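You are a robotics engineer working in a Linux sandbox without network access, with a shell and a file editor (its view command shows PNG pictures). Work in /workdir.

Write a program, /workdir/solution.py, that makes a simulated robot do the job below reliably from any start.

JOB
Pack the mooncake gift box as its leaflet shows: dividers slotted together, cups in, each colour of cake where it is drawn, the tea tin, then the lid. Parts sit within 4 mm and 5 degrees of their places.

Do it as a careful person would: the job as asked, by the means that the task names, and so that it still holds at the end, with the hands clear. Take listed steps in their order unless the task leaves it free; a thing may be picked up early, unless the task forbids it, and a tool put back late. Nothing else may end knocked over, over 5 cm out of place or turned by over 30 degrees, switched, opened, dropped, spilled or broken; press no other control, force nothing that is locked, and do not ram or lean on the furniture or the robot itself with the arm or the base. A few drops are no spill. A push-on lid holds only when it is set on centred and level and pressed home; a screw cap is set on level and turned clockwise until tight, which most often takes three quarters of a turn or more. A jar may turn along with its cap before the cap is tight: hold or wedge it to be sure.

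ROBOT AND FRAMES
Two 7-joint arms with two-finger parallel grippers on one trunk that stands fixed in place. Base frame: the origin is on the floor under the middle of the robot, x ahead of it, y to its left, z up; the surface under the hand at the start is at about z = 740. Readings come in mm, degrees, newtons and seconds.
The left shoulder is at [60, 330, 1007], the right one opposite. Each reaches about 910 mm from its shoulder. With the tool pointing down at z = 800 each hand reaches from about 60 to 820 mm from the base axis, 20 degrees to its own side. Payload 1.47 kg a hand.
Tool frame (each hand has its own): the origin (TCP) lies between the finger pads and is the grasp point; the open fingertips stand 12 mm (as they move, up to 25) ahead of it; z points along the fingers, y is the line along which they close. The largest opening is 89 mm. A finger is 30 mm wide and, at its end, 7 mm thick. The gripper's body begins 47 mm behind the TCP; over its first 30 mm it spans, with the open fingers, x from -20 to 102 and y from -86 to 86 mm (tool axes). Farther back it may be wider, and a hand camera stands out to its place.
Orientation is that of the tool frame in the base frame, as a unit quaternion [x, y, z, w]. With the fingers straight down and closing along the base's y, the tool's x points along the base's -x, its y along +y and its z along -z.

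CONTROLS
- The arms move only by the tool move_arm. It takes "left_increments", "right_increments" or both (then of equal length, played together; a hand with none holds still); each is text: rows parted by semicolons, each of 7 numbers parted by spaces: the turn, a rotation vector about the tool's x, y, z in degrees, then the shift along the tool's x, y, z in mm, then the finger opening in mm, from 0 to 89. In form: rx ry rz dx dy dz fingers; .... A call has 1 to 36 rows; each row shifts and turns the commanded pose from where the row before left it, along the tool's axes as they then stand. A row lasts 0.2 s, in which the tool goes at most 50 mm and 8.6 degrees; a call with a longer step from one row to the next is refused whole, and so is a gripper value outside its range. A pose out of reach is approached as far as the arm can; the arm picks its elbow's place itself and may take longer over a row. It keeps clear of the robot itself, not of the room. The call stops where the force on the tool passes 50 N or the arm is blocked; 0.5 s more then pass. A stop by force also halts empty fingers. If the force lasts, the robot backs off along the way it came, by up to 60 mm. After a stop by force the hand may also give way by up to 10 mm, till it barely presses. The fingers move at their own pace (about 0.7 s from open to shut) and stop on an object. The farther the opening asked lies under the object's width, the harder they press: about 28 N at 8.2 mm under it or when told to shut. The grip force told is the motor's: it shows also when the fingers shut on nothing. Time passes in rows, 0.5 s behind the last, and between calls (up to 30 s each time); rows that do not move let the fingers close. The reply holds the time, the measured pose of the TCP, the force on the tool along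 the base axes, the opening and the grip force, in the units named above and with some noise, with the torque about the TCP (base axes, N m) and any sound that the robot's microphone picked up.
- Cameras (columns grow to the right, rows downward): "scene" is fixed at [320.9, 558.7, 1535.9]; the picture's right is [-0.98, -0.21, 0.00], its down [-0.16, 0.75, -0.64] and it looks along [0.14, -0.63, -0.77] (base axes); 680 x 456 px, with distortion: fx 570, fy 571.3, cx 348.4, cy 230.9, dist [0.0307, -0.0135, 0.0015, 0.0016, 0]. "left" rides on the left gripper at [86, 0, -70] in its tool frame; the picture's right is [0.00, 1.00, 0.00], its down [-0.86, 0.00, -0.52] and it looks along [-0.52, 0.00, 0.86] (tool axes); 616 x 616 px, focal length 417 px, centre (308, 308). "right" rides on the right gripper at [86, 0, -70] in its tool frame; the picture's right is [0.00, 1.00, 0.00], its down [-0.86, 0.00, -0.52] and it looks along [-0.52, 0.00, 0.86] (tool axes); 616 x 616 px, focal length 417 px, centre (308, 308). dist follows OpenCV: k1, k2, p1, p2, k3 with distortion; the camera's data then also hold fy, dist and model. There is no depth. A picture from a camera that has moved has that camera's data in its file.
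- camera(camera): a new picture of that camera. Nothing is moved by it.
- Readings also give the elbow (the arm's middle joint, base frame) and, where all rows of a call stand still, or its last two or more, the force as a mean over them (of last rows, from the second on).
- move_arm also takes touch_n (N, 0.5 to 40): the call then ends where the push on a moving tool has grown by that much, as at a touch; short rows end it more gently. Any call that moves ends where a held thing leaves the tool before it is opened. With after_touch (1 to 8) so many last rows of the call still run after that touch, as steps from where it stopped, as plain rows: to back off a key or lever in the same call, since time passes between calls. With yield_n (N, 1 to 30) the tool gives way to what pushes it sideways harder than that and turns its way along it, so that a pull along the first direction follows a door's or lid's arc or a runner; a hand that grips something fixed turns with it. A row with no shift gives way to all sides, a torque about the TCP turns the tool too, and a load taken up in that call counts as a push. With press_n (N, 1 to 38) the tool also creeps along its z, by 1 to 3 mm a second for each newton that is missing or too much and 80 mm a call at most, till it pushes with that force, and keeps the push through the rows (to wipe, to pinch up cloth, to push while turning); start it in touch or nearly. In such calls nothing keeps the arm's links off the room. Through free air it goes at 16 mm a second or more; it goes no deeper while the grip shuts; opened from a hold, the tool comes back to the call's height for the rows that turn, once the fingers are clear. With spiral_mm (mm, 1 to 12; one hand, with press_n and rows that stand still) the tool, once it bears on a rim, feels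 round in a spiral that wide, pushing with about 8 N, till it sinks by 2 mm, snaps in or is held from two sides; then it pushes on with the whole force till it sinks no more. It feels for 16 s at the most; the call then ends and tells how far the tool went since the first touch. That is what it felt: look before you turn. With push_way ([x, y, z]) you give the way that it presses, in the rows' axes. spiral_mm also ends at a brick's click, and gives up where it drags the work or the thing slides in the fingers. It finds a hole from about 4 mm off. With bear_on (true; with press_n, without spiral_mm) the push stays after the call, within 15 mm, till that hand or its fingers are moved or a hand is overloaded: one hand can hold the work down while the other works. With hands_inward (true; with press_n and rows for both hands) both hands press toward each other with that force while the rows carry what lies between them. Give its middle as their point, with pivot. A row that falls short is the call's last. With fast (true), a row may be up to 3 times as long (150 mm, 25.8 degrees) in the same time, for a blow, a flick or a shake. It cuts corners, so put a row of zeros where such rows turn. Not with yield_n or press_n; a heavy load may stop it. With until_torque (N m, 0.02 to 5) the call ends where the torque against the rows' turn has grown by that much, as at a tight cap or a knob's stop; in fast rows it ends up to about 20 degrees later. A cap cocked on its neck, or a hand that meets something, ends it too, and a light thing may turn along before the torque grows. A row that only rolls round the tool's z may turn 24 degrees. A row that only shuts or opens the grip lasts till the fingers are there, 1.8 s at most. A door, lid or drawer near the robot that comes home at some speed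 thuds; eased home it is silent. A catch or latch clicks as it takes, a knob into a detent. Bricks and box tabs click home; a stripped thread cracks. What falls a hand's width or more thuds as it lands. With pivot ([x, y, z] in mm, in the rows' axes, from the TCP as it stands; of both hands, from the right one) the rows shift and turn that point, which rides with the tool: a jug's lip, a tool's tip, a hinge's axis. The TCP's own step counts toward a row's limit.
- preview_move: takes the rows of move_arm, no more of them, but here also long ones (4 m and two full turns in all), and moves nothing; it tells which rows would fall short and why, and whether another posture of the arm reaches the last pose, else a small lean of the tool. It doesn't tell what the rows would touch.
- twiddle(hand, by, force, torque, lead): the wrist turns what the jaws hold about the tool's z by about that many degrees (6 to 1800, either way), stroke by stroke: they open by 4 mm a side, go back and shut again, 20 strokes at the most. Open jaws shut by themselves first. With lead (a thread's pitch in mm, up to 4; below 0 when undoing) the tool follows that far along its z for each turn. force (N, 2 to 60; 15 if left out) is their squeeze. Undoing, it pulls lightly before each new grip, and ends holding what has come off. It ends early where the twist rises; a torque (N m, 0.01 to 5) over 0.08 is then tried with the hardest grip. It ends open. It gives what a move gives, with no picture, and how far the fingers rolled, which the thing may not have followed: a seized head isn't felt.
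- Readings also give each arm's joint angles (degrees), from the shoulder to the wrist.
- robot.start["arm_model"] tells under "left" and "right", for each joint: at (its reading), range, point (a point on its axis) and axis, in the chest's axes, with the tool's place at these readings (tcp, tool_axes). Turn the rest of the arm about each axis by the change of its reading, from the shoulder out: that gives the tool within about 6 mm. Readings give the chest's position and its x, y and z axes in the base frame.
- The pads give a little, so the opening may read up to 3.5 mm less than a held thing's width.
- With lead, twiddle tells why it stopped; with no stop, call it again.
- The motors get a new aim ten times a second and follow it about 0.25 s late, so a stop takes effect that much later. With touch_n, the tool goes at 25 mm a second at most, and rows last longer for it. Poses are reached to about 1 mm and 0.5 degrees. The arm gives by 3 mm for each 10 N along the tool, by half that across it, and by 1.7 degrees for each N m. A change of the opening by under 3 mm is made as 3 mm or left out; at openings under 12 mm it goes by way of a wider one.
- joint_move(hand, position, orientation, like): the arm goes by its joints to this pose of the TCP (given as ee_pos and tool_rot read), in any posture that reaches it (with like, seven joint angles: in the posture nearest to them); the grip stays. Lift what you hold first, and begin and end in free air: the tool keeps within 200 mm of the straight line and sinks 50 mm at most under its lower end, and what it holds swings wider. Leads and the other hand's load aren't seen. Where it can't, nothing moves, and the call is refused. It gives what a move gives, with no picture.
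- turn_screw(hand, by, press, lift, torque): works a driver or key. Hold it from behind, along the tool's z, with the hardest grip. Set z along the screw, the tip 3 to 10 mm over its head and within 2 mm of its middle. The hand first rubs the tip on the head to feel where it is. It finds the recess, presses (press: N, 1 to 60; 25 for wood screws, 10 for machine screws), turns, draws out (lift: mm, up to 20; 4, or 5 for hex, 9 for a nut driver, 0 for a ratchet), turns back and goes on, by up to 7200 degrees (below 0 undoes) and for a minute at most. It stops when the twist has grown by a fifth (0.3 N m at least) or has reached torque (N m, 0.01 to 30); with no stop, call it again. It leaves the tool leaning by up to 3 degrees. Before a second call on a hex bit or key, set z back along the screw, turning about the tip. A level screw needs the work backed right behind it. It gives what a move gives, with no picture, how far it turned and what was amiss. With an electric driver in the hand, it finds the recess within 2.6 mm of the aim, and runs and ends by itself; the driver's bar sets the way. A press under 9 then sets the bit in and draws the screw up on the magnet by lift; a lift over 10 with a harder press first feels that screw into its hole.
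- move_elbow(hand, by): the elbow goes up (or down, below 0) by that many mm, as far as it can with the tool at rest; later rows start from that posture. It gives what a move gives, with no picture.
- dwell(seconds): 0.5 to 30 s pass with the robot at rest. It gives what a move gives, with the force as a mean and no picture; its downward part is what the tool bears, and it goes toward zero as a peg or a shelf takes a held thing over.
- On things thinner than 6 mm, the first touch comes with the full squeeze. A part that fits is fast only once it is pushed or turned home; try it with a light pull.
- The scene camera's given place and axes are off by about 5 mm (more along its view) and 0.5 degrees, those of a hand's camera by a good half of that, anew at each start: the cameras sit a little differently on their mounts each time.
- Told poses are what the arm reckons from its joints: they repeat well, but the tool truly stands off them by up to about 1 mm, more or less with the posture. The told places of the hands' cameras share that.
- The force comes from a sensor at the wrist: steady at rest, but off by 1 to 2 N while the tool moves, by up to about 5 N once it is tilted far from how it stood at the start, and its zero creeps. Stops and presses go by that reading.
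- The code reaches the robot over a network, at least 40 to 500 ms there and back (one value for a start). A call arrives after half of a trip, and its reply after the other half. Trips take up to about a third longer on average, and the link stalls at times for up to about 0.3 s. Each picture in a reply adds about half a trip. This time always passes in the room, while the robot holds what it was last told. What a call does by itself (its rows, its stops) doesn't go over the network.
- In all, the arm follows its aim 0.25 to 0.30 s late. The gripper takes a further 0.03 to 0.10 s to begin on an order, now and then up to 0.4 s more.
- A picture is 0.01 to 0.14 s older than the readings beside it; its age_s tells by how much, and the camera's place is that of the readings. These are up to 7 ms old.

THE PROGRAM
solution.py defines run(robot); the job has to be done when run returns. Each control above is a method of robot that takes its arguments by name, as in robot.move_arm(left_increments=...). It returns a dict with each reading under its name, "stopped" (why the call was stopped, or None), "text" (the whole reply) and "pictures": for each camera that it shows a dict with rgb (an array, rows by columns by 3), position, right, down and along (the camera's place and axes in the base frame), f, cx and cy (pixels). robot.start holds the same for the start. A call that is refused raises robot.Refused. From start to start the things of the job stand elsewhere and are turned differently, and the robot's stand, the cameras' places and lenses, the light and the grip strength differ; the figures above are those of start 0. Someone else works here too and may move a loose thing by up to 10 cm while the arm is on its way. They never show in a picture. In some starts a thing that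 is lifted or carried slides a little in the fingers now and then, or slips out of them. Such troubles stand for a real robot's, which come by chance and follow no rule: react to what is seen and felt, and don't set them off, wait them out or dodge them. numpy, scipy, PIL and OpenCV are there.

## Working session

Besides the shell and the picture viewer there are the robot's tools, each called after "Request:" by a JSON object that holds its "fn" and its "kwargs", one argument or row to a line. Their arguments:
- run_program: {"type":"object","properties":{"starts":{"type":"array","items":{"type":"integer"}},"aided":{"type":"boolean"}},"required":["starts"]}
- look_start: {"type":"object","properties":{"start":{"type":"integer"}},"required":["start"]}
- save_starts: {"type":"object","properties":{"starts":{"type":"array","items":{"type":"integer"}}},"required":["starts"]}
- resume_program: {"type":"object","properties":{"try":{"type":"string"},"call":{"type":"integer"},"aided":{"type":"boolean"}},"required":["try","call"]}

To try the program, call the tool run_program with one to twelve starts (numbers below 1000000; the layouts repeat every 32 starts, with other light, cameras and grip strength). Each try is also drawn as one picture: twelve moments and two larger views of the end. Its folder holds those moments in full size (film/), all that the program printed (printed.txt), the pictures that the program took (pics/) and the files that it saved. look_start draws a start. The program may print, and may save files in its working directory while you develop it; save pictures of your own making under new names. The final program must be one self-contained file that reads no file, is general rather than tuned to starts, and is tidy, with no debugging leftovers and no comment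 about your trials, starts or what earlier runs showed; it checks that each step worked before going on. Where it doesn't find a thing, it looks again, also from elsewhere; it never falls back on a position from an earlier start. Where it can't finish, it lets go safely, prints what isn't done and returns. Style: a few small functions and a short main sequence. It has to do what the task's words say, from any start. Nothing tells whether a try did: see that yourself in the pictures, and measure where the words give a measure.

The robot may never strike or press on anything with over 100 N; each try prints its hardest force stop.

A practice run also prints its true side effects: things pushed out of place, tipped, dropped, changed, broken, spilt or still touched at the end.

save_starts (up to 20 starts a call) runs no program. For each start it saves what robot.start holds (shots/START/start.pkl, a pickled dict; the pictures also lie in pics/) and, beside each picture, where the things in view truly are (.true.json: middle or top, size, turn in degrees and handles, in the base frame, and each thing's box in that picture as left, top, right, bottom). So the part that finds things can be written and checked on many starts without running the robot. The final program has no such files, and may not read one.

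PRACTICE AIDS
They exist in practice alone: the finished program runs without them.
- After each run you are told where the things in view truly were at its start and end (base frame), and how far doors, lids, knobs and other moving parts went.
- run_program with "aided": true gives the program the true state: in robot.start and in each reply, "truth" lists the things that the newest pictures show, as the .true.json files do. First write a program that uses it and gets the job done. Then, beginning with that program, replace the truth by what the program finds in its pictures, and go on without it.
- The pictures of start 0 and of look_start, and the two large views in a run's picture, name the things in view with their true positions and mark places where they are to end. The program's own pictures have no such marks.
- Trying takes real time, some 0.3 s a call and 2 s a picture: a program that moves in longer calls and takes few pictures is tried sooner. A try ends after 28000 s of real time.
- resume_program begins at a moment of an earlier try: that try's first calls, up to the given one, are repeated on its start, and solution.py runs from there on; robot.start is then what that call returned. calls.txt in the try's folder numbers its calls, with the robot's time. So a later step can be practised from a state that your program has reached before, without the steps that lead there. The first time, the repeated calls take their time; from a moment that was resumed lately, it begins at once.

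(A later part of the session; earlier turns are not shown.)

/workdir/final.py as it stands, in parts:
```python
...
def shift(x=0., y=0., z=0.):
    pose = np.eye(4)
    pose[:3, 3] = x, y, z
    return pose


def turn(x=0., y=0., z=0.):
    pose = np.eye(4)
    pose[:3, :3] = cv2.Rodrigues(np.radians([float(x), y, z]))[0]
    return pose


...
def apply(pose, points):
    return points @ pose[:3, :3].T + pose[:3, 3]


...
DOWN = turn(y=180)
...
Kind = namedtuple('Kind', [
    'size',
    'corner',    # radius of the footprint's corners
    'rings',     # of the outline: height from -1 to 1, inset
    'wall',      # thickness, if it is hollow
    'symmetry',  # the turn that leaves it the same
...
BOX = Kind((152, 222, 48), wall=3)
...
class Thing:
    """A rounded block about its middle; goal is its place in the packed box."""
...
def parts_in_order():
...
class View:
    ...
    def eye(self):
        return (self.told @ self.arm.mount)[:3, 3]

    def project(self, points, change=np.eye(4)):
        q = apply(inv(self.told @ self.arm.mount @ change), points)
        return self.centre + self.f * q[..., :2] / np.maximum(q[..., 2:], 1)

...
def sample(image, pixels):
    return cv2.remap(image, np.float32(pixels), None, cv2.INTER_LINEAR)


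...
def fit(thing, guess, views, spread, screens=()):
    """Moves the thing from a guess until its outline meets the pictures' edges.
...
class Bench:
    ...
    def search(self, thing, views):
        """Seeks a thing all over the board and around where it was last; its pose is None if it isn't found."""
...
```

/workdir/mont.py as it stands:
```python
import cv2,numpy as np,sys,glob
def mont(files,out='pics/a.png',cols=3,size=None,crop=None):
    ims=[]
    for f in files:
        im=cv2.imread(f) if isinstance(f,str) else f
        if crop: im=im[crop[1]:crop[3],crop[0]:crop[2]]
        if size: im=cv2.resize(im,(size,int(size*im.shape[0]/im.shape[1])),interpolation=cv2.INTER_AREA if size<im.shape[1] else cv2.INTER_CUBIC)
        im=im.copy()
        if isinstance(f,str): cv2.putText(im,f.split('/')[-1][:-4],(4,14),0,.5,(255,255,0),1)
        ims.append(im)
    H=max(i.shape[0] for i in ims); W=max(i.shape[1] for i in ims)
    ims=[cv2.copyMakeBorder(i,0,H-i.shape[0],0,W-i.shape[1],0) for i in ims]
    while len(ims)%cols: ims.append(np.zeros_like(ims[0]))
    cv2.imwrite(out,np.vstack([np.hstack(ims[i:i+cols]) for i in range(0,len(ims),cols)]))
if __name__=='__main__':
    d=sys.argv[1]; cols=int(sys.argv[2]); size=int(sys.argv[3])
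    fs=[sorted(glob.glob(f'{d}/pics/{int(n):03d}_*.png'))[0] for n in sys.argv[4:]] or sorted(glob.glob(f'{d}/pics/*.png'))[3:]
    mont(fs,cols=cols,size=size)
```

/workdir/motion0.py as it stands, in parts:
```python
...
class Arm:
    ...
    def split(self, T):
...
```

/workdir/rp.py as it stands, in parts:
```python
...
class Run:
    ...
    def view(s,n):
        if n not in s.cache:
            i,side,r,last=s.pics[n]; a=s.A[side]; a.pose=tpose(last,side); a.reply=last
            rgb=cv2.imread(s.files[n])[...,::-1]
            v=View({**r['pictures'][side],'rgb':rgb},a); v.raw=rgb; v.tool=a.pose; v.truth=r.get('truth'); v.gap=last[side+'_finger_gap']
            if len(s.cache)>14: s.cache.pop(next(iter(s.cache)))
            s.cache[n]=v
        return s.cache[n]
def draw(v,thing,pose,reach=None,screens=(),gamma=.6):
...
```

```bash
cd /workdir && for s in 1 3 6 7 8 11; do echo -n "$s: "; grep -E "track box.*ERR|calib" runs/012_start$s/log.txt | head -18 | python3 -c "
import sys,re
print(' '.join(('C' if 'calib' in l else '')+'%s,%s'%tuple(re.search(r'ERR \[(.*?)\]',l)[1].split()[:2]) for l in sys.stdin))"; grep calib runs/012_start$s/log.txt | head -4 | sed -E 's/.*calib ([^ ]+) (\[[^]]*\]) (\[[^]]*\]).*/\1 \2 \3/' | tr -s ' ' | tr '\n' ';'; echo; done; python3 - <<'EOF'
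from rp import *
R=Run('012_start3'); v=R.view(15); th=parts_in_order()[0]
P=v.tool@inv(shift(-20,0,3)@DOWN@shift(z=-24)); a=draw(v,th,P,3)[0:616,208:408]
R=Run('012_start1'); v=R.view(24); t=[t for t in v.truth if t['name']=='mooncake box'][0]; P=shift(*t['centre'])@turn(z=t['yaw']+90); b=Thing('b',BOX,'red')
f=fit(b,P,[v],(10,10,0,0,0,5)); print(f.pose[:3,3]-P[:3,3],f.score)
mont([np.hstack([a,draw(v,b,f.pose,4)])],cols=1,size=1300)
EOF
```

```text
1: C1.2,0.9 C0.6,0.1 0.5,-0.4 -2.3,-0.8 1.1,5.3 C0.9,0.7 C0.4,-0. 1.6,-1. 0.1,-0.7 0.5,0.8 0.5,1. 0.1,0.3 0.2,1.1 0.2,1. 0.9,1.5 1.5,3.2 C1.1,-0.3 C0.4,0.1
0.98/0.95 [-1. 0.5 -1. ] [-0. -0. 0.];0.95/0.91 [-0.1 1.5 2.3] [-0.1 -0.1 -0. ];0.91/0.84 [-0.1 -0.2 -0.5] [-0.1 -0. -0. ];0.89/0.80 [0.1 0.1 1.7] [-0.1 -0. 0. ];
3: C-0.1,0.2 C0.1,0.3 -0.6,-2.5 C-0.2,0.2 C0.1,0.3 C-0.,0.1 C-0.,-0. 0.2,0. -0.,1.6 C0.1,-0.4 C0.2,-0.5 0.8,-0.8 0.6,-0. 0.2,0.2 0.1,0.1 0.2,0.2 0.2,-0.2 -0.2,-0.2
0.97/0.93 [ 1.4 -0.6 0.7] [ 0. 0.1 -0. ];0.98/0.95 [ 0.5 -0.8 -2.5] [ 0. 0.1 -0. ];0.92/0.82 [ 0.2 -0. 0.4] [-0. -0. -0.];0.93/0.85 [ 0. -0.4 -1.1] [-0. 0. -0.];
6: C-0.1,0.4 C-0.7,-0.2 -0.1,0. 1.1,-2.2 1.7,-0.8 1.3,-1.1 0.7,0.2 1.3,0.2 0.8,0.1 0.3,3.6 C0.5,0.4 C-0.1,-0.3 0.4,0.4 0.7,0.5 0.6,0.5 0.3,0.2 0.3,0.4 -0.1,-0.2
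0.96/0.92 [0. 0.1 1.2] [-0. -0. -0.];0.96/0.92 [ 1.1 -3. 2.4] [ 0.2 0. -0. ];0.93/0.91 [0.2 0.1 0.6] [-0. -0. -0.];0.92/0.88 [ 0.2 -0.1 1.1] [-0. 0. 0.];
7: C-0.5,-0.2 C-1.,-0. -0.5,0.1 0.4,0.4 0.3,0.6 -0.6,-0.1 -0.4,-0. -0.4,-0.4 -0.2,0.1 -0.1,0.2 -0.1,0.1 0.4,0.4 -0.8,-0.4 0.5,0.4 0.6,0.2 0.1,0.3 -0.4,0.8 C0.4,0.1
0.97/0.94 [-2.3 -1.5 0.7] [ 0.1 -0.1 -0. ];0.95/0.89 [-1.6 2.1 -2.5] [-0.1 -0.1 0. ];0.94/0.93 [-0.1 0. -0.4] [ 0.1 -0. -0. ];0.95/0.90 [-0. -0.1 -1.7] [ 0. -0. -0.];
8: C0.8,-1.3 C-0.4,-0.9 -0.9,-0.6 0.4,-0.6 4.3,-28.2 C1.,-0.6 C-0.,-0.2 0.1,-0.5 0.8,-1.3 1.,-1.2 0.1,-0.8 1.,-1.3 0.9,-0.5 0.8,-0.4 1.3,-0.2 1.,-0.4 1.1,-0.3 0.7,-0.8
0.93/0.90 [0.4 0.3 1.8] [-0.1 -0. -0. ];0.95/0.88 [-2.6 0.5 2. ] [-0. -0.2 -0. ];0.93/0.90 [0.2 0.3 1.4] [-0. -0. -0.];0.93/0.86 [ 0.1 -0. 0.7] [ 0. -0. -0.];
11: C-0.9,0.1 C-0.9,-0.1 -0.5,1.3 -0.8,-0.1 -1.3,-0.2 -0.9,-0.2 -1.,-0.5 -1.1,-0.6 -0.8,-0.5 -1.1,-0.7 -0.3,-1. -0.3,-0.8 -0.1,-0.7 -0.1,-0.9 -0.4,0.1 -0.1,0.2 -0.6,0.7
0.96/0.93 [-1.5 -3.3 3.5] [ 0.2 -0.1 -0.1];0.96/0.92 [-0.3 0.9 4.8] [-0.1 -0.1 -0. ];
[-2.3 -0.8  0. ] 0.6406221914129927
```

View /workdir/pics/a.png

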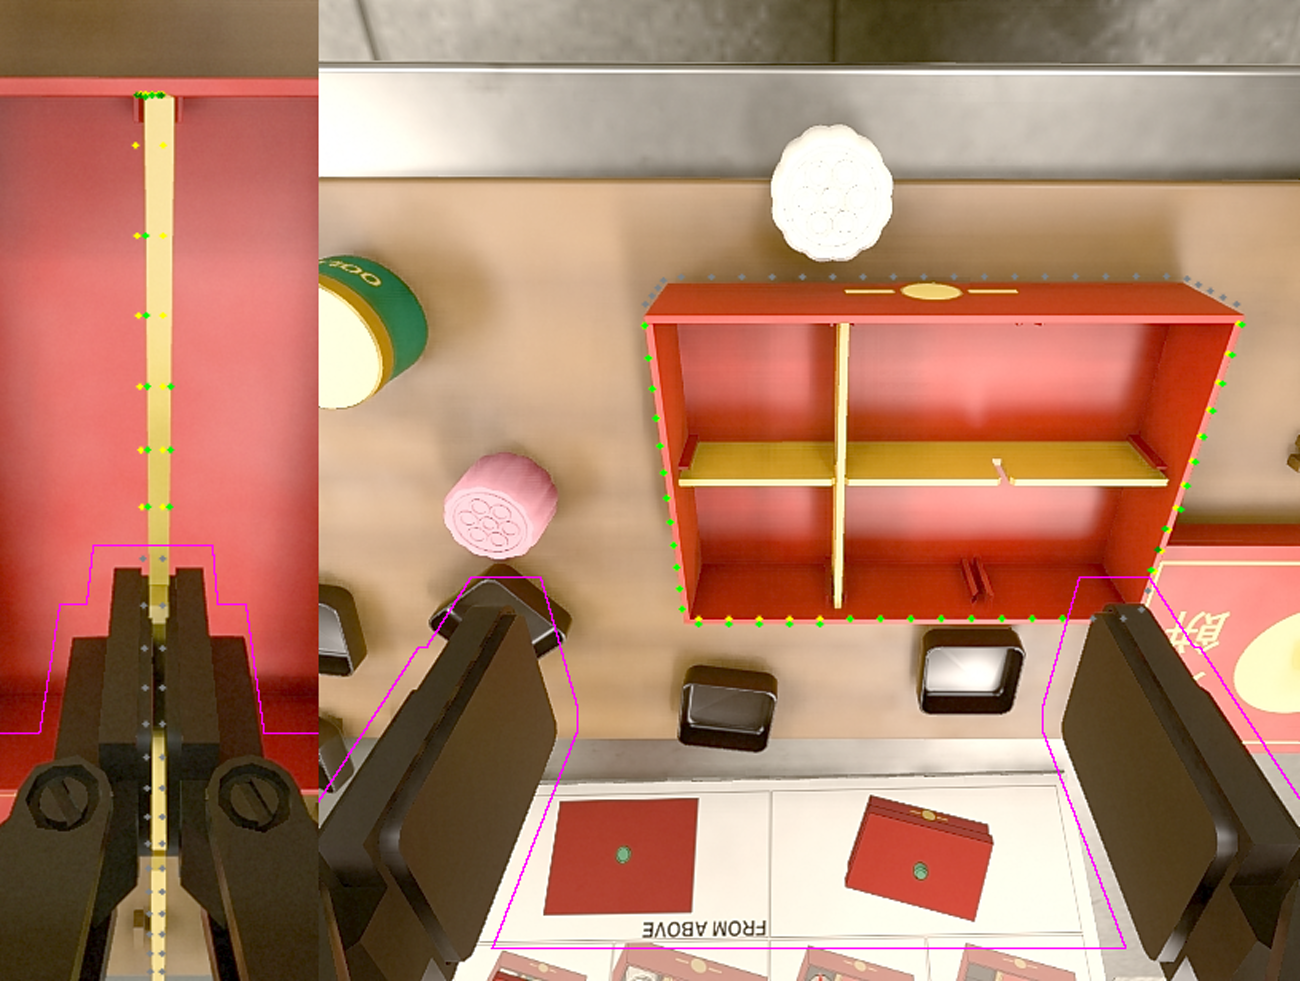

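```bash
cd /workdir && cat > t12.py <<'EOF'
from rp import *
rim=[];out=[];disc=[]
for s in (1,3,4,6,7,8,11):
    R=Run(f'012_start{s}')
    ns=[7,8,9,10,11,12]+[int(m[1]) for m in re.finditer(r'p(\d+) \d+s\]   track box True \S+ \S.*ERR',R.log)][:10]
    for n in ns:
        v=R.view(n); t=[t for t in v.truth if t['name']=='mooncake box']
        if not t or v.tool[2,3]>1020: continue
        P=shift(*t[0]['centre'])@turn(z=t[0]['yaw']+90); u=np.linspace(-.8,.8,9)
        for L,d in ((rim,-1.5),(out,3.5)):
            for k,sg in product((0,1),(-1,1)):
                p=np.zeros((9,3)); p[:,2]=24; p[:,k]=sg*((76,111)[k]+d); p[:,1-k]=u*(76,111)[1-k]
                if sg*apply(inv(P),v.eye())[k]>(76,111)[k] and d>0: continue
                px=v.project(apply(P,p)); ok=sample(v.free,px[None])[0]>.99
                if ok.sum()>4:
                    z=v.hsv[px[ok,1].round().astype(int),px[ok,0].round().astype(int)].copy(); z[:,0]=(z[:,0]+180)%360-180; L.append(np.median(z,0))
    m=re.search(r'p(\d+) \d+s\]   track lid True.*ERR',R.log)
    if m:
        n=int(m[1]); V=[R.view(n-1),R.view(n)]; t=[t for t in V[0].truth if t['name']=='mooncake box lid'][0]
        for r in (38,40,42,44,46):
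            th=Thing('d',Kind((2*r,2*r,19),r,((1,0),)),'yellow','sheen'); f=fit(th,shift(*t['centre'][:2],t['centre'][2]-12.5),V,(3,3,0,0,0,0)); print(s,r,round(f.score,2),(f.pose[:2,3]-t['centre'][:2]),end='; ')
        print()
np.set_printoptions(precision=2)
rim=np.array(rim);out=np.array(out)
print('rim',len(rim));print(np.percentile(rim,[1,5,20,50,80,95,99],axis=0).T)
print('out',len(out));print(np.percentile(out,[1,5,10,20,50,80,95],axis=0).T)
z=rim[rim[:,1]<.52]; print(len(z),np.percentile(z,[0,5,50,95,100],axis=0).T)
z=out[(out[:,0]<14)&(out[:,0]>-15)&(out[:,1]>.2)]; print(len(z),z[np.argsort(z[:,0])][::3].tolist().__repr__()[:0]); print(z[np.argsort(z[:,0])][::4].T)
EOF
python3 t12.py
```

```text
1 38 0.37 [ 0.5 -2.6]; 1 40 0.46 [ 0.  -0.7]; 1 42 0.68 [-0.2  1.5]; 1 44 0.67 [0.4 3.4]; 1 46 0.43 [1.5 5.2]; 
3 38 0.47 [-1.  -4.5]; 3 40 0.61 [-1.5 -2.4]; 3 42 0.91 [-0.3 -0.4]; 3 44 0.82 [-0.2  1.3]; 3 46 0.61 [0.5 3.4]; 
4 38 0.44 [-0.3 -4.7]; 4 40 0.52 [-1.3 -2.6]; 4 42 0.75 [-0.8 -0.5]; 4 44 0.87 [0.5 1.2]; 4 46 0.6 [2.1 2.4]; 
6 38 0.45 [ 0.5 -3.8]; 6 40 0.53 [ 0.2 -1.9]; 6 42 0.74 [-0.1  0.3]; 6 44 0.88 [0.7 2.2]; 6 46 0.59 [0.  4.3]; 
7 38 0.43 [ 0.9 -5.1]; 7 40 0.53 [-0.9 -4.1]; 7 42 0.85 [-2.6 -2.6]; 7 44 0.82 [-2.1 -0.9]; 7 46 0.49 [-0.9  1.1]; 
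8 38 0.45 [ 0.1 -4.1]; 8 40 0.54 [-0.5 -2.1]; 8 42 0.85 [-0.6  0.2]; 8 44 0.91 [0.3 1.8]; 8 46 0.61 [1.8 3.4]; 
11 38 0.26 [4.2 0.5]; 11 40 0.33 [2.2 0.1]; 11 42 0.85 [-0.8 -0.4]; 11 44 0.87 [-1.1 -0.4]; 11 46 0.3 [-0.7  3.1]; 
rim 392
[[ -1.4   -0.66   0.08   1.1    2.69   6.17  10.98]
 [  0.5    0.52   0.57   0.67   0.72   0.8    0.95]
 [120.84 146.96 174.3  197.23 216.06 229.13 240.23]]
out 298
[[-143.66 -105.64  -15.42   20.23   24.87   27.14   29.94]
 [   0.01    0.02    0.03    0.24    0.37    0.44    0.57]
 [  75.91   83.32   92.66  104.15  127.88  143.32  161.6 ]]
21 [[ -1.21  -0.92   0.03   1.86   4.37]
 [  0.44   0.45   0.51   0.52   0.52]
 [173.12 175.54 200.31 229.02 229.93]]
0 
[]
```

```bash
cd /workdir && cat core.py
```

```text
"""Packs the mooncake gift box: dividers, cups, cakes, tea tin, lid.

Things are found by fitting their known shapes to the hand cameras' pictures. Each part is then moved
until a fresh look shows it in its place. Poses are 4x4 matrices; units are mm, degrees and newtons.
"""
from collections import namedtuple
from contextlib import suppress
from itertools import cycle, islice, product

import cv2
import numpy as np
from numpy.linalg import inv, norm
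from scipy import ndimage
from scipy.spatial.transform import Rotation


class Trouble(Exception):
    """A step did not work; look again before going on."""


# ---------------------------------------------------------------- geometry

def shift(x=0., y=0., z=0.):
    pose = np.eye(4)
    pose[:3, 3] = x, y, z
    return pose


def turn(x=0., y=0., z=0.):
    pose = np.eye(4)
    pose[:3, :3] = cv2.Rodrigues(np.radians([float(x), y, z]))[0]
    return pose


def angles(pose):
    return np.degrees(cv2.Rodrigues(pose[:3, :3])[0][:, 0])


def tilt_and_yaw(pose):
    """Splits a pose's turn into a tilt about the base's x and y, and a yaw about its own z."""
    axis = np.array([-pose[1, 2], pose[0, 2]])
    tilt = axis * np.degrees(np.arccos(np.clip(pose[2, 2], -1, 1))) / max(norm(axis), 1e-9)
    upright = turn(*-tilt) @ pose
    return tilt, np.degrees(np.arctan2(upright[1, 0], upright[0, 0]))


def apply(pose, points):
    return points @ pose[:3, :3].T + pose[:3, 3]


def grid(*axes):
    return np.stack(np.meshgrid(*axes, indexing='ij'), -1).reshape(-1, len(axes))


DOWN = turn(y=180)

# ---------------------------------------------------------------- the kit

TABLE = 740.

Kind = namedtuple('Kind', [
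    'size',
    'corner',    # radius of the footprint's corners
    'rings',     # of the outline: height from -1 to 1, inset
    'wall',      # thickness, if it is hollow
    'symmetry',  # the turn that leaves it the same
    'gaps',      # finger openings: to come in, to hold, to let go
    'holds',     # of the fingertips: along the part, depth under its top, spin
    'play',      # how far it may shift and turn in the fingers, about its own axes
    'fall',      # height from which it is let go
], defaults=(0, ((-1, 0), (1, 0)), 0, 180, (), (), (5, .5, 4, 1, 5, 0), 0))
BOARD = Kind((340, 740, 12))
BOX = Kind((152, 222, 48), wall=3)
LID = Kind((161, 231, 19), symmetry=360, gaps=(50, 0, 40), holds=[(0, -9, spin) for spin in (0, 90, 180, 270)],
           play=(2, 2, 1, 1, 1, 3))
LONG = Kind((214, 3, 36), gaps=(20, 0, 15), holds=((-20, 15, 0),), play=(4, .3, .5, .2, .5, .3))
SHORT = LONG._replace(size=(144, 3, 36), holds=((-25, 15, 0),))
CUP = Kind((57, 57, 18), 9, ((-1, 2.2), (1, 1.2)), 2, 90, (18, 38, 22), ((0, 11, 0),), (5, 1, 3, 2, 4, 3))
CAKE = Kind((46, 46, 31), 23, ((-1, .5), (.62, .1), (1, 2.5)), 0, 22.5, (62, 41, 51), ((0, 19, 0), (0, 13.5, 0)), fall=.5)
TIN = Kind((53.2, 53.2, 41), 26.6, ((-1, 1.3), (.5, 0), (1, 0)), 0, 22.5, (70, 50, 59), ((0, 18, 0), (0, 7, 0)), fall=3.5)

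# The leaflet's plan, about the box's middle: x away from the emblem, y to the left.
CELLS = {'yellow': (37.25, -73), 'pink': (37.25, 0), 'green': (37.25, 73),
         'white': (-37.25, -73), 'purple': (-37.25, 73)}
TIN_CELL = (-37.25, 0)

# hue range, saturation range, value range, share of brightness to ignore at edges
COLOURS = {'wood': (13, 36, .18, .75, 45, 999, .5), 'red': (-12, 12, .48, 1, 40, 999, 1),
           'yellow': (37, 62, .33, 1, 70, 999, .5), 'teal': (62, 185, .2, 1, 22, 999, .5),
           'green': (66, 125, .24, 1, 50, 999, .5), 'pink': (-45, -8, .15, .62, 70, 999, .5),
           'purple': (240, 305, .2, 1, 45, 999, .5), 'white': (0, 360, 0, .2, 100, 999, 0),
           'black': (0, 360, 0, 1, 0, 84, 0), 'sheen': (25, 62, .12, 1, 215, 999, .5)}


class Thing:
    """A rounded block about its middle; goal is its place in the packed box."""

    def __init__(self, name, kind, *colours, goal=None):
        self.name, self.kind, self.colours, self.goal = name, kind, colours, goal
        self.pose, self.last, self.packed = None, np.zeros(3), False
        self.half, self.small = np.array(kind.size) / 2, max(kind.size) < 100
        arcs = np.radians(np.linspace(0, 90, 7) + 90 * np.arange(4)[:, None])
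        spokes = np.dstack([np.cos(arcs), np.sin(arcs)])
        hubs = np.array([[[1, 1]], [[-1, 1]], [[-1, -1]], [[1, -1]]]) * (self.half[:2] - kind.corner)
        self.points = np.unique([(*p, z * self.half[2]) for z, inset in kind.rings
                                 for p in (hubs + (kind.corner - inset) * spokes).reshape(-1, 2)], axis=0)

    def beside(self, points):
        """Distance outside the footprint, for points in the thing's own frame."""
        q = np.abs(points[..., :2]) - self.half[:2] + self.kind.corner
        return norm(np.maximum(q, 0), axis=-1) + np.minimum(q.max(-1), 0) - self.kind.corner

    def distance(self, points, pose=None):
        """Distance of points in the base frame from the thing; below zero inside it."""
        points = apply(inv(self.pose if pose is None else pose), points)
        side, z = self.beside(points), points[..., 2]
        over = np.abs(z) - self.half[2]
        solid = np.hypot(np.maximum(side, 0), np.maximum(over, 0)) + np.minimum(np.maximum(side, over), 0)
        if not self.kind.wall:
            return solid
        return np.maximum(solid, np.minimum(-side, z + self.half[2]) - self.kind.wall)

    def covers(self, points, margin=0.):
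        return self.beside(apply(inv(self.pose), points)) < margin


def parts_in_order():
    parts = [Thing('long divider', LONG, 'yellow', goal=shift(z=-2) @ turn(z=90))]
    parts += [Thing('short divider', SHORT, 'yellow', goal=shift(0, y, -2)) for y in (-36.5, 36.5)]
    parts += [Thing(f'cup for the {c} cake', CUP, 'black', goal=shift(*xy, -11)) for c, xy in CELLS.items()]
    parts += [Thing(f'{c} cake', CAKE, c, goal=shift(*xy, -1)) for c, xy in CELLS.items()]
    return parts + [Thing('tea tin', TIN, 'yellow', 'teal', 'sheen', goal=shift(*TIN_CELL, .5)),
                    Thing('lid', LID, 'red', goal=shift(z=17.5))]


# ---------------------------------------------------------------- the hands

def tip(gap):
    """How far the fingertips stand ahead of the TCP."""
    return np.interp(gap, [0, 15, 30, 46, 57, 70, 89], [24, 24.8, 24.4, 22.6, 20.7, 17.7, 12])


def finger_blocks(gap):
    """Both fingers as blocks (x, y and z ranges in the tool frame): pad, its back, linkage."""
    pad, end = gap / 2, tip(gap)
    return [block for s in (-1, 1) for block in (((-15, 15), (s * pad, s * (pad + 7)), (end - 42, end)),
                                                 ((-9, 9), (s * pad, s * (pad + 12.5)), (end - 45, end - 9)),
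                                                 ((-15, 15), (s * pad, s * 86), (-50, end - 40)))]


def hand_points(gap):
    body = [((-25, 25), (-90, 90), (-77, -37)), ((-25, 108), (-38, 38), (-105, -40)), ((-65, 50), (-50, 50), (-230, -75))]
    return np.vstack([grid(*(np.linspace(a, b, int(abs(b - a) / spacing) + 2) for a, b in block))
                      for block, spacing in zip(finger_blocks(gap) + body, (5, 7, 18) * 2 + (25, 25, 40))])


class Arm:
    def __init__(self, robot, side):
        self.robot, self.side = robot, side
        self.sign = 1 if side == 'left' else -1
        self.shoulder = np.add(robot.start['chest position'], robot.start['arm_model'][side]['point'][0])
        self.rest = shift(400, 400 * self.sign, 1080) @ turn(z=-90 * self.sign) @ DOWN
        self.gap, self.parked = 89, False
        self.mount, self.doubt, self.greys = np.eye(4), 6., []
        self.read(robot.start)
        self.aim = self.pose

    def call(self, control, **arguments):
        try:
            self.read(control(**arguments))
        except self.robot.Refused as refusal:
            raise Trouble(refusal)

    def read(self, reply):
        self.reply = reply
        self.pose = shift(*reply[self.side + '_ee_pos'])
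        self.pose[:3, :3] = Rotation.from_quat(reply[self.side + '_tool_rot']).as_matrix()

    def posture(self, pose):
        """The wrist's bearing from the shoulder, its roll from there, and how far the arm is stretched."""
        up = -pose[:3, 2]
        wrist = pose[:3, 3] + 247 * up - self.shoulder
        bearing = np.degrees(np.arctan2(wrist[1], wrist[0]))
        roll = (tilt_and_yaw(pose @ DOWN)[1] - bearing) % 360
        return bearing, roll, np.hypot(norm(np.cross(wrist, up)) - 76, wrist @ up)

    def reaches(self, pose):
        _, roll, stretch = self.posture(pose)
        return 20 < roll < 340 and 200 < stretch < 632 and -pose[2, 2] > .7

    def coordinates(self, pose):
        """Position, tilt, and the yaw counted so that no way leads through the wrist's stop."""
        return np.r_[pose[:3, 3], tilt_and_yaw(pose @ DOWN)[0], sum(self.posture(pose)[:2])]

    def effort(self, start, end):
        way = self.coordinates(end) - self.coordinates(start)
        return norm(way[:3]) / 300 + norm(way[3:]) / 60

    def rows(self, poses, step):
        rows, last = [], self.aim
        for pose in poses:
            a, b = self.coordinates(last), self.coordinates(pose)
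            count = int(max(norm((b - a)[:3]) / step, norm((b - a)[3:]) / 7)) + 1
            for q in np.linspace(a, b, count + 1)[1:]:
                pose = shift(*q[:3]) @ turn(*q[3:5]) @ turn(z=q[5]) @ DOWN
                change, last = inv(last) @ pose, pose
                rows.append(' '.join(f'{v:.3f}' for v in (*angles(change), *change[:3, 3], self.gap)))
        return rows

    def move(self, *poses, gap=None, step=40, **options):
        """Goes through the poses. False if a touch ended it; Trouble if anything else did."""
        self.gap, self.parked = self.gap if gap is None else gap, False
        rows = self.rows(poses, step)
        for i in range(0, len(rows), 36):
            self.call(self.robot.move_arm, **{self.side + '_increments': ';'.join(rows[i:i + 36])}, **options)
            if self.reply['stopped']:
                break
        if not self.reply['stopped'] and norm((self.pose - poses[-1])[:3, 3]) > 3:
            self.grip(self.gap)
        miss, stop = inv(poses[-1]) @ self.pose, self.reply['stopped']
        if not stop and norm(miss[:3, 3]) < 5:
            self.aim = poses[-1] @ shift(*.3 * miss[:3, 3]) @ turn(*.3 * angles(miss))
            return True
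        self.aim = self.pose
        if stop and 'as was asked' in stop:
            return False
        raise Trouble(stop or f'the {self.side} arm fell short')

    def travel(self, pose, **options):
        """Goes to a pose by a way that leads over the things on the table."""
        ends = [shift(z=max(0, TABLE + 105 + norm(tilt_and_yaw(p @ DOWN)[0]) - p[2, 3])) @ p for p in (self.aim, pose)]
        self.move(*ends, pose, **options)

    def settle(self, pose, **options):
        """Goes to a pose and corrects what is left over."""
        for _ in range(4):
            if not self.move(pose, **options):
                return False
            if norm((self.pose - pose)[:2, 3]) < .35:
                break
            self.aim = self.pose
        return True

    def grip(self, gap):
        """Stands still for a moment, with the fingers at this opening."""
        self.gap = gap
        self.call(self.robot.move_arm, **{self.side + '_increments': ';'.join([f'0 0 0 0 0 0 {gap}'] * 3)})

    def park(self):
        if not self.parked:
            if self.pose[2, 3] < TABLE + 180:
                self.move(shift(z=TABLE + 190 - self.aim[2, 3]) @ self.aim)
            self.call(self.robot.joint_move, hand=self.side, position=self.rest[:3, 3].tolist(),
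                      orientation=Rotation.from_matrix(self.rest[:3, :3]).as_quat().tolist(),
                      like=[0, -10, 0, 110, 0, 80, 90])
            self.aim, self.parked = self.pose, True

    def look(self):
        return View(self.robot.camera(camera=self.side)['pictures'][self.side], self)


# ---------------------------------------------------------------- seeing

class View:
    """A picture from a hand camera, with the fingers masked out."""

    def __init__(self, picture, arm):
        self.arm, self.f, self.centre = arm, picture['f'], np.array([picture['cx'], picture['cy']])
        self.told = shift(*picture['position'])
        self.told[:3, :3] = np.transpose([picture['right'], picture['down'], picture['along']])
        rgb = cv2.GaussianBlur(np.float32(picture['rgb']), (0, 0), .7)
        if len(arm.greys) < 2:
            pixels = rgb[:365:4, ::4].reshape(-1, 3)
            pixels = pixels[(pixels.max(1) < 240) & (pixels.min(1) > np.maximum(70, .7 * pixels.max(1)))]
            arm.greys.append(pixels / pixels.mean(1, keepdims=True))
        balance = np.median(np.vstack([np.float32([1, 1, 1])] + arm.greys), 0)
        self.tone, self.masks = np.sqrt(rgb + 4), {}
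        self.hsv = cv2.cvtColor(np.minimum(rgb / balance, 255), cv2.COLOR_RGB2HSV)
        self.hsv[rgb.min(2) > 235, 1] = 0
        self.free = np.ones(rgb.shape[:2], np.float32)
        for block in finger_blocks(arm.reply[arm.side + '_finger_gap']):
            cv2.fillConvexPoly(self.free, cv2.convexHull(np.int32(self.project(apply(arm.pose, grid(*block))))), 0)
        self.free = cv2.erode(self.free, np.ones((15, 15)))
        self.free[-20:] = 0

    def eye(self):
        return (self.told @ self.arm.mount)[:3, 3]

    def project(self, points, change=np.eye(4)):
        q = apply(inv(self.told @ self.arm.mount @ change), points)
        return self.centre + self.f * q[..., :2] / np.maximum(q[..., 2:], 1)

    def mask(self, colours, light=1.):
        """How well each pixel has one of the colours, if it gets this share of the light."""
        if (colours, light) not in self.masks:
            h, s, v = cv2.split(self.hsv / np.float32([1, 1, light]))
            self.masks[colours, light] = np.max(
                [(((h - h0) % 360 <= h1 - h0) & (s >= s0) & (s <= s1) & (v >= v0)) * np.clip((v1 - v) / 50, 0, 1)
                 for h0, h1, s0, s1, v0, v1, _ in map(COLOURS.get, colours)], axis=0)
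        return self.masks[colours, light]


def sample(image, pixels):
    return cv2.remap(image, np.float32(pixels), None, cv2.INTER_LINEAR)


def outline(thing, pose, view, change):
    """Points of the thing along its outline in a picture, with outward normals and weights."""
    pixels = view.project(apply(pose, thing.points), change)
    a = cv2.convexHull(np.float32(pixels), returnPoints=False)[:, 0]
    b = np.roll(a, -1)
    length = norm(pixels[b] - pixels[a], axis=1) + 1e-6
    count = np.ceil(np.minimum(length, 900) ** .6 / 2).astype(int)
    side = np.repeat(np.arange(len(a)), count)
    share = np.concatenate([(np.arange(n) + .5) / n for n in count])[:, None]
    points = thing.points[a[side]] * (1 - share) + thing.points[b[side]] * share
    normals = (pixels[b] - pixels[a])[:, ::-1] * [1, -1] / length[:, None]
    return points, normals[side], np.minimum(length / count / 6, 1)[side]


def hidden(points, eye, screens):
    """Which of the points lie behind one of the screening things."""
    towards = (eye - points) / norm(eye - points, axis=1, keepdims=True)
    rays = points + np.arange(3, 110, 3.)[:, None, None] * towards
    return np.any([thing.distance(rays).min(0) < .5 for thing in screens] + [np.zeros(len(points))], axis=0)


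Edges = namedtuple('Edges', 'points normals pixels trust weight')


def edges(thing, pose, view, change, reach, screens):
    """Looks across the outline, up to reach pixels, for where the thing's colour ends."""
    points, normals, weight = outline(thing, pose, view, change)
    pixels = view.project(apply(pose, points), change)
    weight *= (sample(view.free, pixels[None])[0] > .99) & ~hidden(apply(pose, points), view.eye(), screens)
    if thing.kind is BOX:  # its glossy walls mirror the board, so only the rim counts
        weight *= points[:, 2] > thing.half[2] - 1
    t = np.arange(-int(reach) - 5, int(reach) + 6.)
    lines = pixels[:, None] + t[:, None] * normals[:, None]
    contrast = np.eye(3) - COLOURS[thing.colours[0]][-1] / 3
    slope = norm(np.gradient(sample(view.tone, lines), axis=1) @ contrast, axis=2)
    in_shade = thing.kind is CUP and any(t.kind is BOX and t.covers(pose[:3, 3]) for t in screens)
    ending = ndimage.correlate1d(sample(view.mask(thing.colours, .46 if in_shade else 1.), lines),
                                 np.array([1, 1, 1, .5, 0, -.5, -1, -1, -1]) / 3.5, axis=1)
    peak = (slope == ndimage.maximum_filter1d(slope, 3, axis=1)) & (abs(t) < t[-3]) & (sample(view.free, lines) > .99)
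    worth = peak * np.sqrt(slope) * (np.maximum(ending, 0) + .2) * np.exp(-.5 * (t / (reach + 1)) ** 2)
    i, k = np.arange(len(points)), worth.argmax(1).clip(1, len(t) - 2)
    a, b, c = slope[i, k - 1], slope[i, k], slope[i, k + 1]
    offset = t[k] + np.clip((a - c) / np.minimum(2 * (a + c - 2 * b), -1e-6), -.5, .5)
    trust = peak[i, k] * np.minimum(b / .4, 1) * np.clip(1.5 * ending[i, k] + .3, 0, 1)
    return Edges(points, normals, pixels + offset[:, None] * normals, trust * weight, weight)


Fit = namedtuple('Fit', 'score newest weakest pose mount')


def fit(thing, guess, views, spread, screens=()):
    """Moves the thing from a guess until its outline meets the pictures' edges.

    spread says how far each unknown may go: the thing's shift and turn in its own frame, and then, if
    given, those of the camera on its mount. The scores are the shares of the outline that were met: in
    all, in the newest picture, and on the worse of the two pairs of sides.
    """
    spread = np.r_[spread, np.zeros(12 - len(spread)), .5]
    loose, x = np.flatnonzero(spread), np.zeros(13)
    scales = np.array([view.f / norm(view.eye() - guess[:3, 3]) for view in views])

    def poses(x):
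        return guess @ shift(*x[:3]) @ turn(*x[3:6]), shift(*x[6:9]) @ turn(*x[9:12])

    def misses(x):
        pose, change = poses(x)
        return np.concatenate([((view.project(apply(pose, e.points), change) - e.pixels) * e.normals).sum(1)
                               for view, e in zip(views, found)]) + x[12]

    for millimetres in (9, 9, 6, 4, 2.5, 1.5, 1, 1):
        pose, change = poses(x)
        reaches = np.maximum(scales * [max(millimetres, view.arm.doubt) for view in views], 2.5)
        found = [edges(thing, pose, view, change, reach, screens) for view, reach in zip(views, reaches)]
        trust, counts = np.concatenate([e.trust for e in found]), [len(e.trust) for e in found]
        width, miss, step = np.repeat(reaches / 2, counts), misses(x), np.zeros(len(loose))
        slopes = np.array([misses(x + .01 * np.eye(13)[i]) - miss for i in loose]) / .01
        for _ in range(4):
            weight = trust / (2 * width * (1 + ((miss + step @ slopes) / width) ** 2)) ** 2
            step = -np.linalg.solve(slopes * weight @ slopes.T + np.diag(spread[loose] ** -2),
                                    slopes * weight @ miss + x[loose] / spread[loose] ** 2)
        x[loose] += step
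    met, seen = trust * np.exp(-.35 * (misses(x) / width) ** 2), np.concatenate([e.weight for e in found])
    newest = np.arange(len(met)) >= sum(counts[:-1])
    sides = np.argmax(abs(np.vstack([e.points[:, :2] for e in found])) / thing.half[:2], axis=1)
    return Fit(met.sum() / max(seen.sum(), 11 * len(views)), met[newest].sum() / max(seen[newest].sum(), 8),
               min((met[sides == k].sum() + 1) / (seen[sides == k].sum() + 2) for k in (0, 1)), *poses(x))


def flatten(views, image, ground):
    """The mean over the views of image(view, pixels), laid over a grid of points."""
    pixels = [view.project(ground) for view in views]
    seen = [sample(view.free, p) for view, p in zip(views, pixels)]
    return sum(image(view, p) * s for view, p, s in zip(views, pixels, seen)) / (sum(seen) + .3)


def bearings(image, faint):
    """The direction of an image's edges as a doubled angle, so that their sign doesn't matter."""
    slope = np.dot(np.dstack(np.gradient(image)), [1, 1j])
    return slope ** 2 / (abs(slope) ** 2 + faint ** 2)


def candidates(thing, views, height, allowed):
    """Level poses at which the pictures, laid flat, have the thing's colour and outline; best first."""
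    xs, ys = np.arange(150, 1000, 4.), np.arange(-700, 700, 4.)
    ground = grid(xs, ys, [height]).reshape(len(xs), len(ys), 3)
    colour = flatten(views, lambda view, p: sample(view.mask(thing.colours), p), ground + [0, 0, thing.half[2] / 2])
    lines = flatten(views, lambda view, p: bearings(sample(view.tone, p).mean(2), .2), ground + [0, 0, thing.half[2]])
    span = 4. * np.arange(-int(norm(thing.half) / 4) - 6, int(norm(thing.half) / 4) + 7)
    yaws = [0] if thing.kind.symmetry < 90 else np.arange(0, min(thing.kind.symmetry, 180), 270 / thing.half.max())
    likeness = []
    for yaw in yaws:
        beside = thing.beside(apply(turn(z=-yaw), grid(span, span, [0]))).reshape(len(span), -1)
        zones = (beside > -16) & (beside < max(2 - thing.half.min(), -2)), (beside > 8) & (beside < 20)
        inner, outer = (cv2.filter2D(colour, -1, zone / zone.sum()) for zone in zones)
        rim = bearings(beside, .2) * (abs(beside) < 4) / (abs(beside) < 4).sum()
        outlined = cv2.filter2D(lines.real, -1, rim.real) + cv2.filter2D(lines.imag, -1, rim.imag)
        likeness.append(inner - outer + 3 * inner * outlined)
    best = np.max(likeness, 0) * allowed(ground)
    while best.max() > .15:
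        i, j = np.unravel_index(best.argmax(), best.shape)
        best[norm(ground - ground[i, j], axis=2) < 35] = 0
        yield shift(*ground[i, j]) @ turn(z=yaws[np.argmax([image[i, j] for image in likeness])])
```

```bash
cd /workdir && cat core2.py
```

```text
class Bench:
    """What is known of the things on the table."""

    def __init__(self):
        self.board, self.box = Thing('board', BOARD, 'wood'), Thing('box', BOX, 'red')
        self.parts = parts_in_order()

    def others(self, thing=None):
        things = [] if thing in (self.board, self.box) else [self.box] + self.parts
        return [t for t in things if t is not thing and t.pose is not None]

    def goal(self, part):
        return self.box.pose @ part.goal

    def in_place(self, part, tolerance):
        miss, symmetry = inv(self.goal(part)) @ part.pose, part.kind.symmetry
        tilt, yaw = tilt_and_yaw(miss)
        twist = min(yaw % symmetry, -yaw % symmetry) * (symmetry >= 90)
        return max(norm(miss[:3, 3] * [1, 1, .6]), twist - 1, 0 if part.small else norm(tilt)) < tolerance

    def rest_height(self, thing, point):
        """Height of the thing's middle if it stands level at this point."""
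        if thing.goal is not None and self.box.covers(point):
            return self.goal(thing)[2, 3]
        on_board = thing is not self.board and self.board.covers(point, 15)
        return TABLE + on_board * BOARD.size[2] + thing.half[2]

    def best_fit(self, thing, guess, views):
        """Fits the thing as standing level and, for a part, as leaning or raised; level is preferred."""
        point, spin = guess[:3, 3], 20 * (thing.kind.symmetry >= 90)
        screens = [t for t in self.others(thing) if t.kind in (BOX, LONG, SHORT) and t.distance(point) < 60]
        level = shift(*point[:2], self.rest_height(thing, point)) @ turn(z=tilt_and_yaw(guess)[1])
        slides = (0, -13, 13, -26, 26) if thing.kind in (LONG, SHORT) and not self.box.covers(point) else (0,)
        best = max((fit(thing, level @ shift(x), views, (10, 10, 0, 0, 0, spin), screens) for x in slides),
                   key=lambda f: f.score)
        if thing.goal is None:
            return best
        leans = ((25, 0), (-25, 0), (0, 25), (0, -25)) if thing.small else ()
        loose = max((fit(thing, start, views, (10, 10, 10, 12, 12, spin), screens)
                     for start in [guess] + [level @ turn(*lean) for lean in leans]), key=lambda f: f.score)
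        return loose if loose.score > 1.2 * best.score else best

    def put(self, thing, pose):
        thing.pose = pose @ turn(z=180) if thing.kind in (BOX, LID) and pose[0, 0] < 0 else pose
        thing.last = pose[:3, 3]
        for part in self.parts:
            if part.packed:
                part.pose = self.goal(part)

    def track(self, thing, views):
        """Measures a thing anew near where it is thought to be; True if it is there."""
        found = self.best_fit(thing, thing.pose, views)
        there = (found.score > .35 and (found.newest > .22 or len(views) > 2)
                 and (found.weakest > .3 or thing.kind not in (BOX, LID)))
        if there:
            self.put(thing, found.pose)
        return there

    def search(self, thing, views):
        """Seeks a thing all over the board and around where it was last; its pose is None if it isn't found."""
        def allowed(points):
            taken = [t.covers(points, 12) for t in self.others(thing) if not (thing.small and (t is self.box or t.packed))]
            near = norm(points - thing.last, axis=-1) < 140
            return thing is self.board or (self.board.covers(points, 30) | near) & ~np.any(taken, axis=0)
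        height = TABLE + thing.half[2] + BOARD.size[2] * (thing is not self.board)
        fits = [self.best_fit(thing, guess, views) for guess in islice(candidates(thing, views, height, allowed), 5)]
        fits = [f for f in fits if f.score > .35 and all(t.distance(f.pose[:3, 3]) > 0 for t in self.others(thing))]
        if fits:
            self.put(thing, max(fits, key=lambda f: f.score).pose)

    def update(self, things, views):
        """Confirms the things that are where they were, and seeks the others."""
        lost = [t for t in things if t.pose is None or not self.track(t, views)]
        for thing in lost:
            thing.pose = None
        for thing in lost:
            self.search(thing, views)

    def clearance(self, points, part=None, back=240):
        """How near a hand's points come to the things, the table, and the leaflet that leans behind the box."""
        x, y, z = apply(inv(self.box.pose), points).T
        room = min(points[:, 2].min() - TABLE, np.maximum(back + .7 * (z + 36) - x, -310 - y).min())
        low = points[points[:, 2] < TABLE + 110]
        for thing in self.others(part):
            near = low[norm(low - thing.pose[:3, 3], axis=1) < norm(thing.half) + 10]
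            room = min(room, thing.distance(near).min(initial=10))
        return room

    def free_spots(self, part):
        """Level poses on the board with room around them, nearest first."""
        points = apply(self.board.pose, grid(np.arange(-135, 136, 27), np.arange(-330, 91, 28), [6 + part.half[2]]))
        points = points[~np.any([t.covers(points, 44) for t in self.others(part)], axis=0)]
        return [shift(*p) for p in sorted(points, key=lambda p: norm(p - part.pose[:3, 3]))]


# ---------------------------------------------------------------- planning

Plan = namedtuple('Plan', 'cost arm gap hold start end')


def way_up(pose, hold):
    """The tool's poses as it lifts a part: along the part's own axis, then straight up."""
    clear = pose @ shift(z=22) @ hold
    return clear, shift(z=55) @ clear


def holds(part, lean):
    """Poses of the tool in the part's frame; a leaning fingertip's corner stays above the part's base."""
    for (along, depth, spin), sign in product(part.kind.holds, {np.sign(lean), -np.sign(lean)}):
        depth = min(depth, part.kind.size[2] - 6.5 - 15 * np.sin(np.radians(lean)))
        yield depth, (turn(z=spin) @ shift(along, 0, part.half[2] - depth) @ turn(y=sign * lean) @ DOWN
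                      @ shift(z=-tip(part.kind.gaps[1])))


def stances(bench, arms, part, pose, hold, gap, margin):
    """The turns of a part's pose at which an arm can come down with this hold, and the room it has."""
    points, back = hand_points(gap), max(240, (inv(bench.box.pose) @ pose)[0, 3] + 30)
    for spin in np.arange(0, 360, part.kind.symmetry):
        turned = pose @ turn(z=spin)
        way = turned @ hold, turned @ shift(z=10) @ hold, *way_up(turned, hold)
        able = [arm for arm in arms if all(map(arm.reaches, way))]
        if able:
            room = bench.clearance(np.vstack([apply(stop, points) for stop in way]), part, back)
            if room > margin:
                yield from ((arm, turned, min(room - margin, 4)) for arm in able)


def plan_move(bench, arms, part, start, end):
    """The best way for one arm to take a part from start to end, leaning as little as it can; or None."""
    come_in, _, let_go = part.kind.gaps
    gap, margin = (let_go, -1) if bench.box.covers(start[:3, 3]) else (come_in, 2)
    for lean in (0, 7, 15, 22, 30, 38, 45):
        plans = []
        for depth, hold in holds(part, lean):
            ends = list(stances(bench, arms, part, end @ shift(z=part.kind.fall), hold, let_go, .5))
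            starts = stances(bench, arms, part, start, hold, gap, margin) if ends else ()
            for arm, a, room in starts:
                cost = arm.effort(arm.pose, a @ hold) + 2 * arm.parked - room - depth / 5
                plans += [Plan(cost + arm.effort(a @ hold, b @ hold) / 2 - 3 * room, arm, gap, hold, a, b)
                          for other, b, room in ends if other is arm]
        if plans:
            return min(plans, key=lambda plan: plan.cost)


def plan_step(bench, arms, part):
    """A move to the part's place or, if no one hold serves both ends, to a spot where it is taken anew."""
    goal = bench.goal(part)
    plan = plan_move(bench, arms, part, part.pose, goal)
    for spot in bench.free_spots(part) if part.small and not plan else ():
        plan = plan_move(bench, arms, part, spot, goal) and plan_move(bench, arms, part, part.pose, spot)
        if plan:
            break
    if not plan:
        raise Trouble(f'no hand can get at the {part.name}')
    return plan


def viewpoint(bench, arm, thing, near):
    """A pose, turned much like the one named near, from which the arm's camera looks down on all of the thing."""
    offset = shift(-55, -45, -125) if thing.small else shift(65, -50, -200)
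    over = shift(*thing.pose[:3, 3]) @ turn(z=tilt_and_yaw(near @ DOWN)[1])
    for away, lean in sorted(product(range(-180, 180, 20), (0, 15, -15, 30, -30)), key=lambda c: abs(c[0]) + 3 * abs(c[1])):
        pose = over @ turn(z=away) @ turn(y=lean) @ DOWN @ offset
        if arm.reaches(pose) and bench.clearance(apply(pose, hand_points(89))) > 9:
            return pose
    raise Trouble(f'the {thing.name} is out of reach')
```

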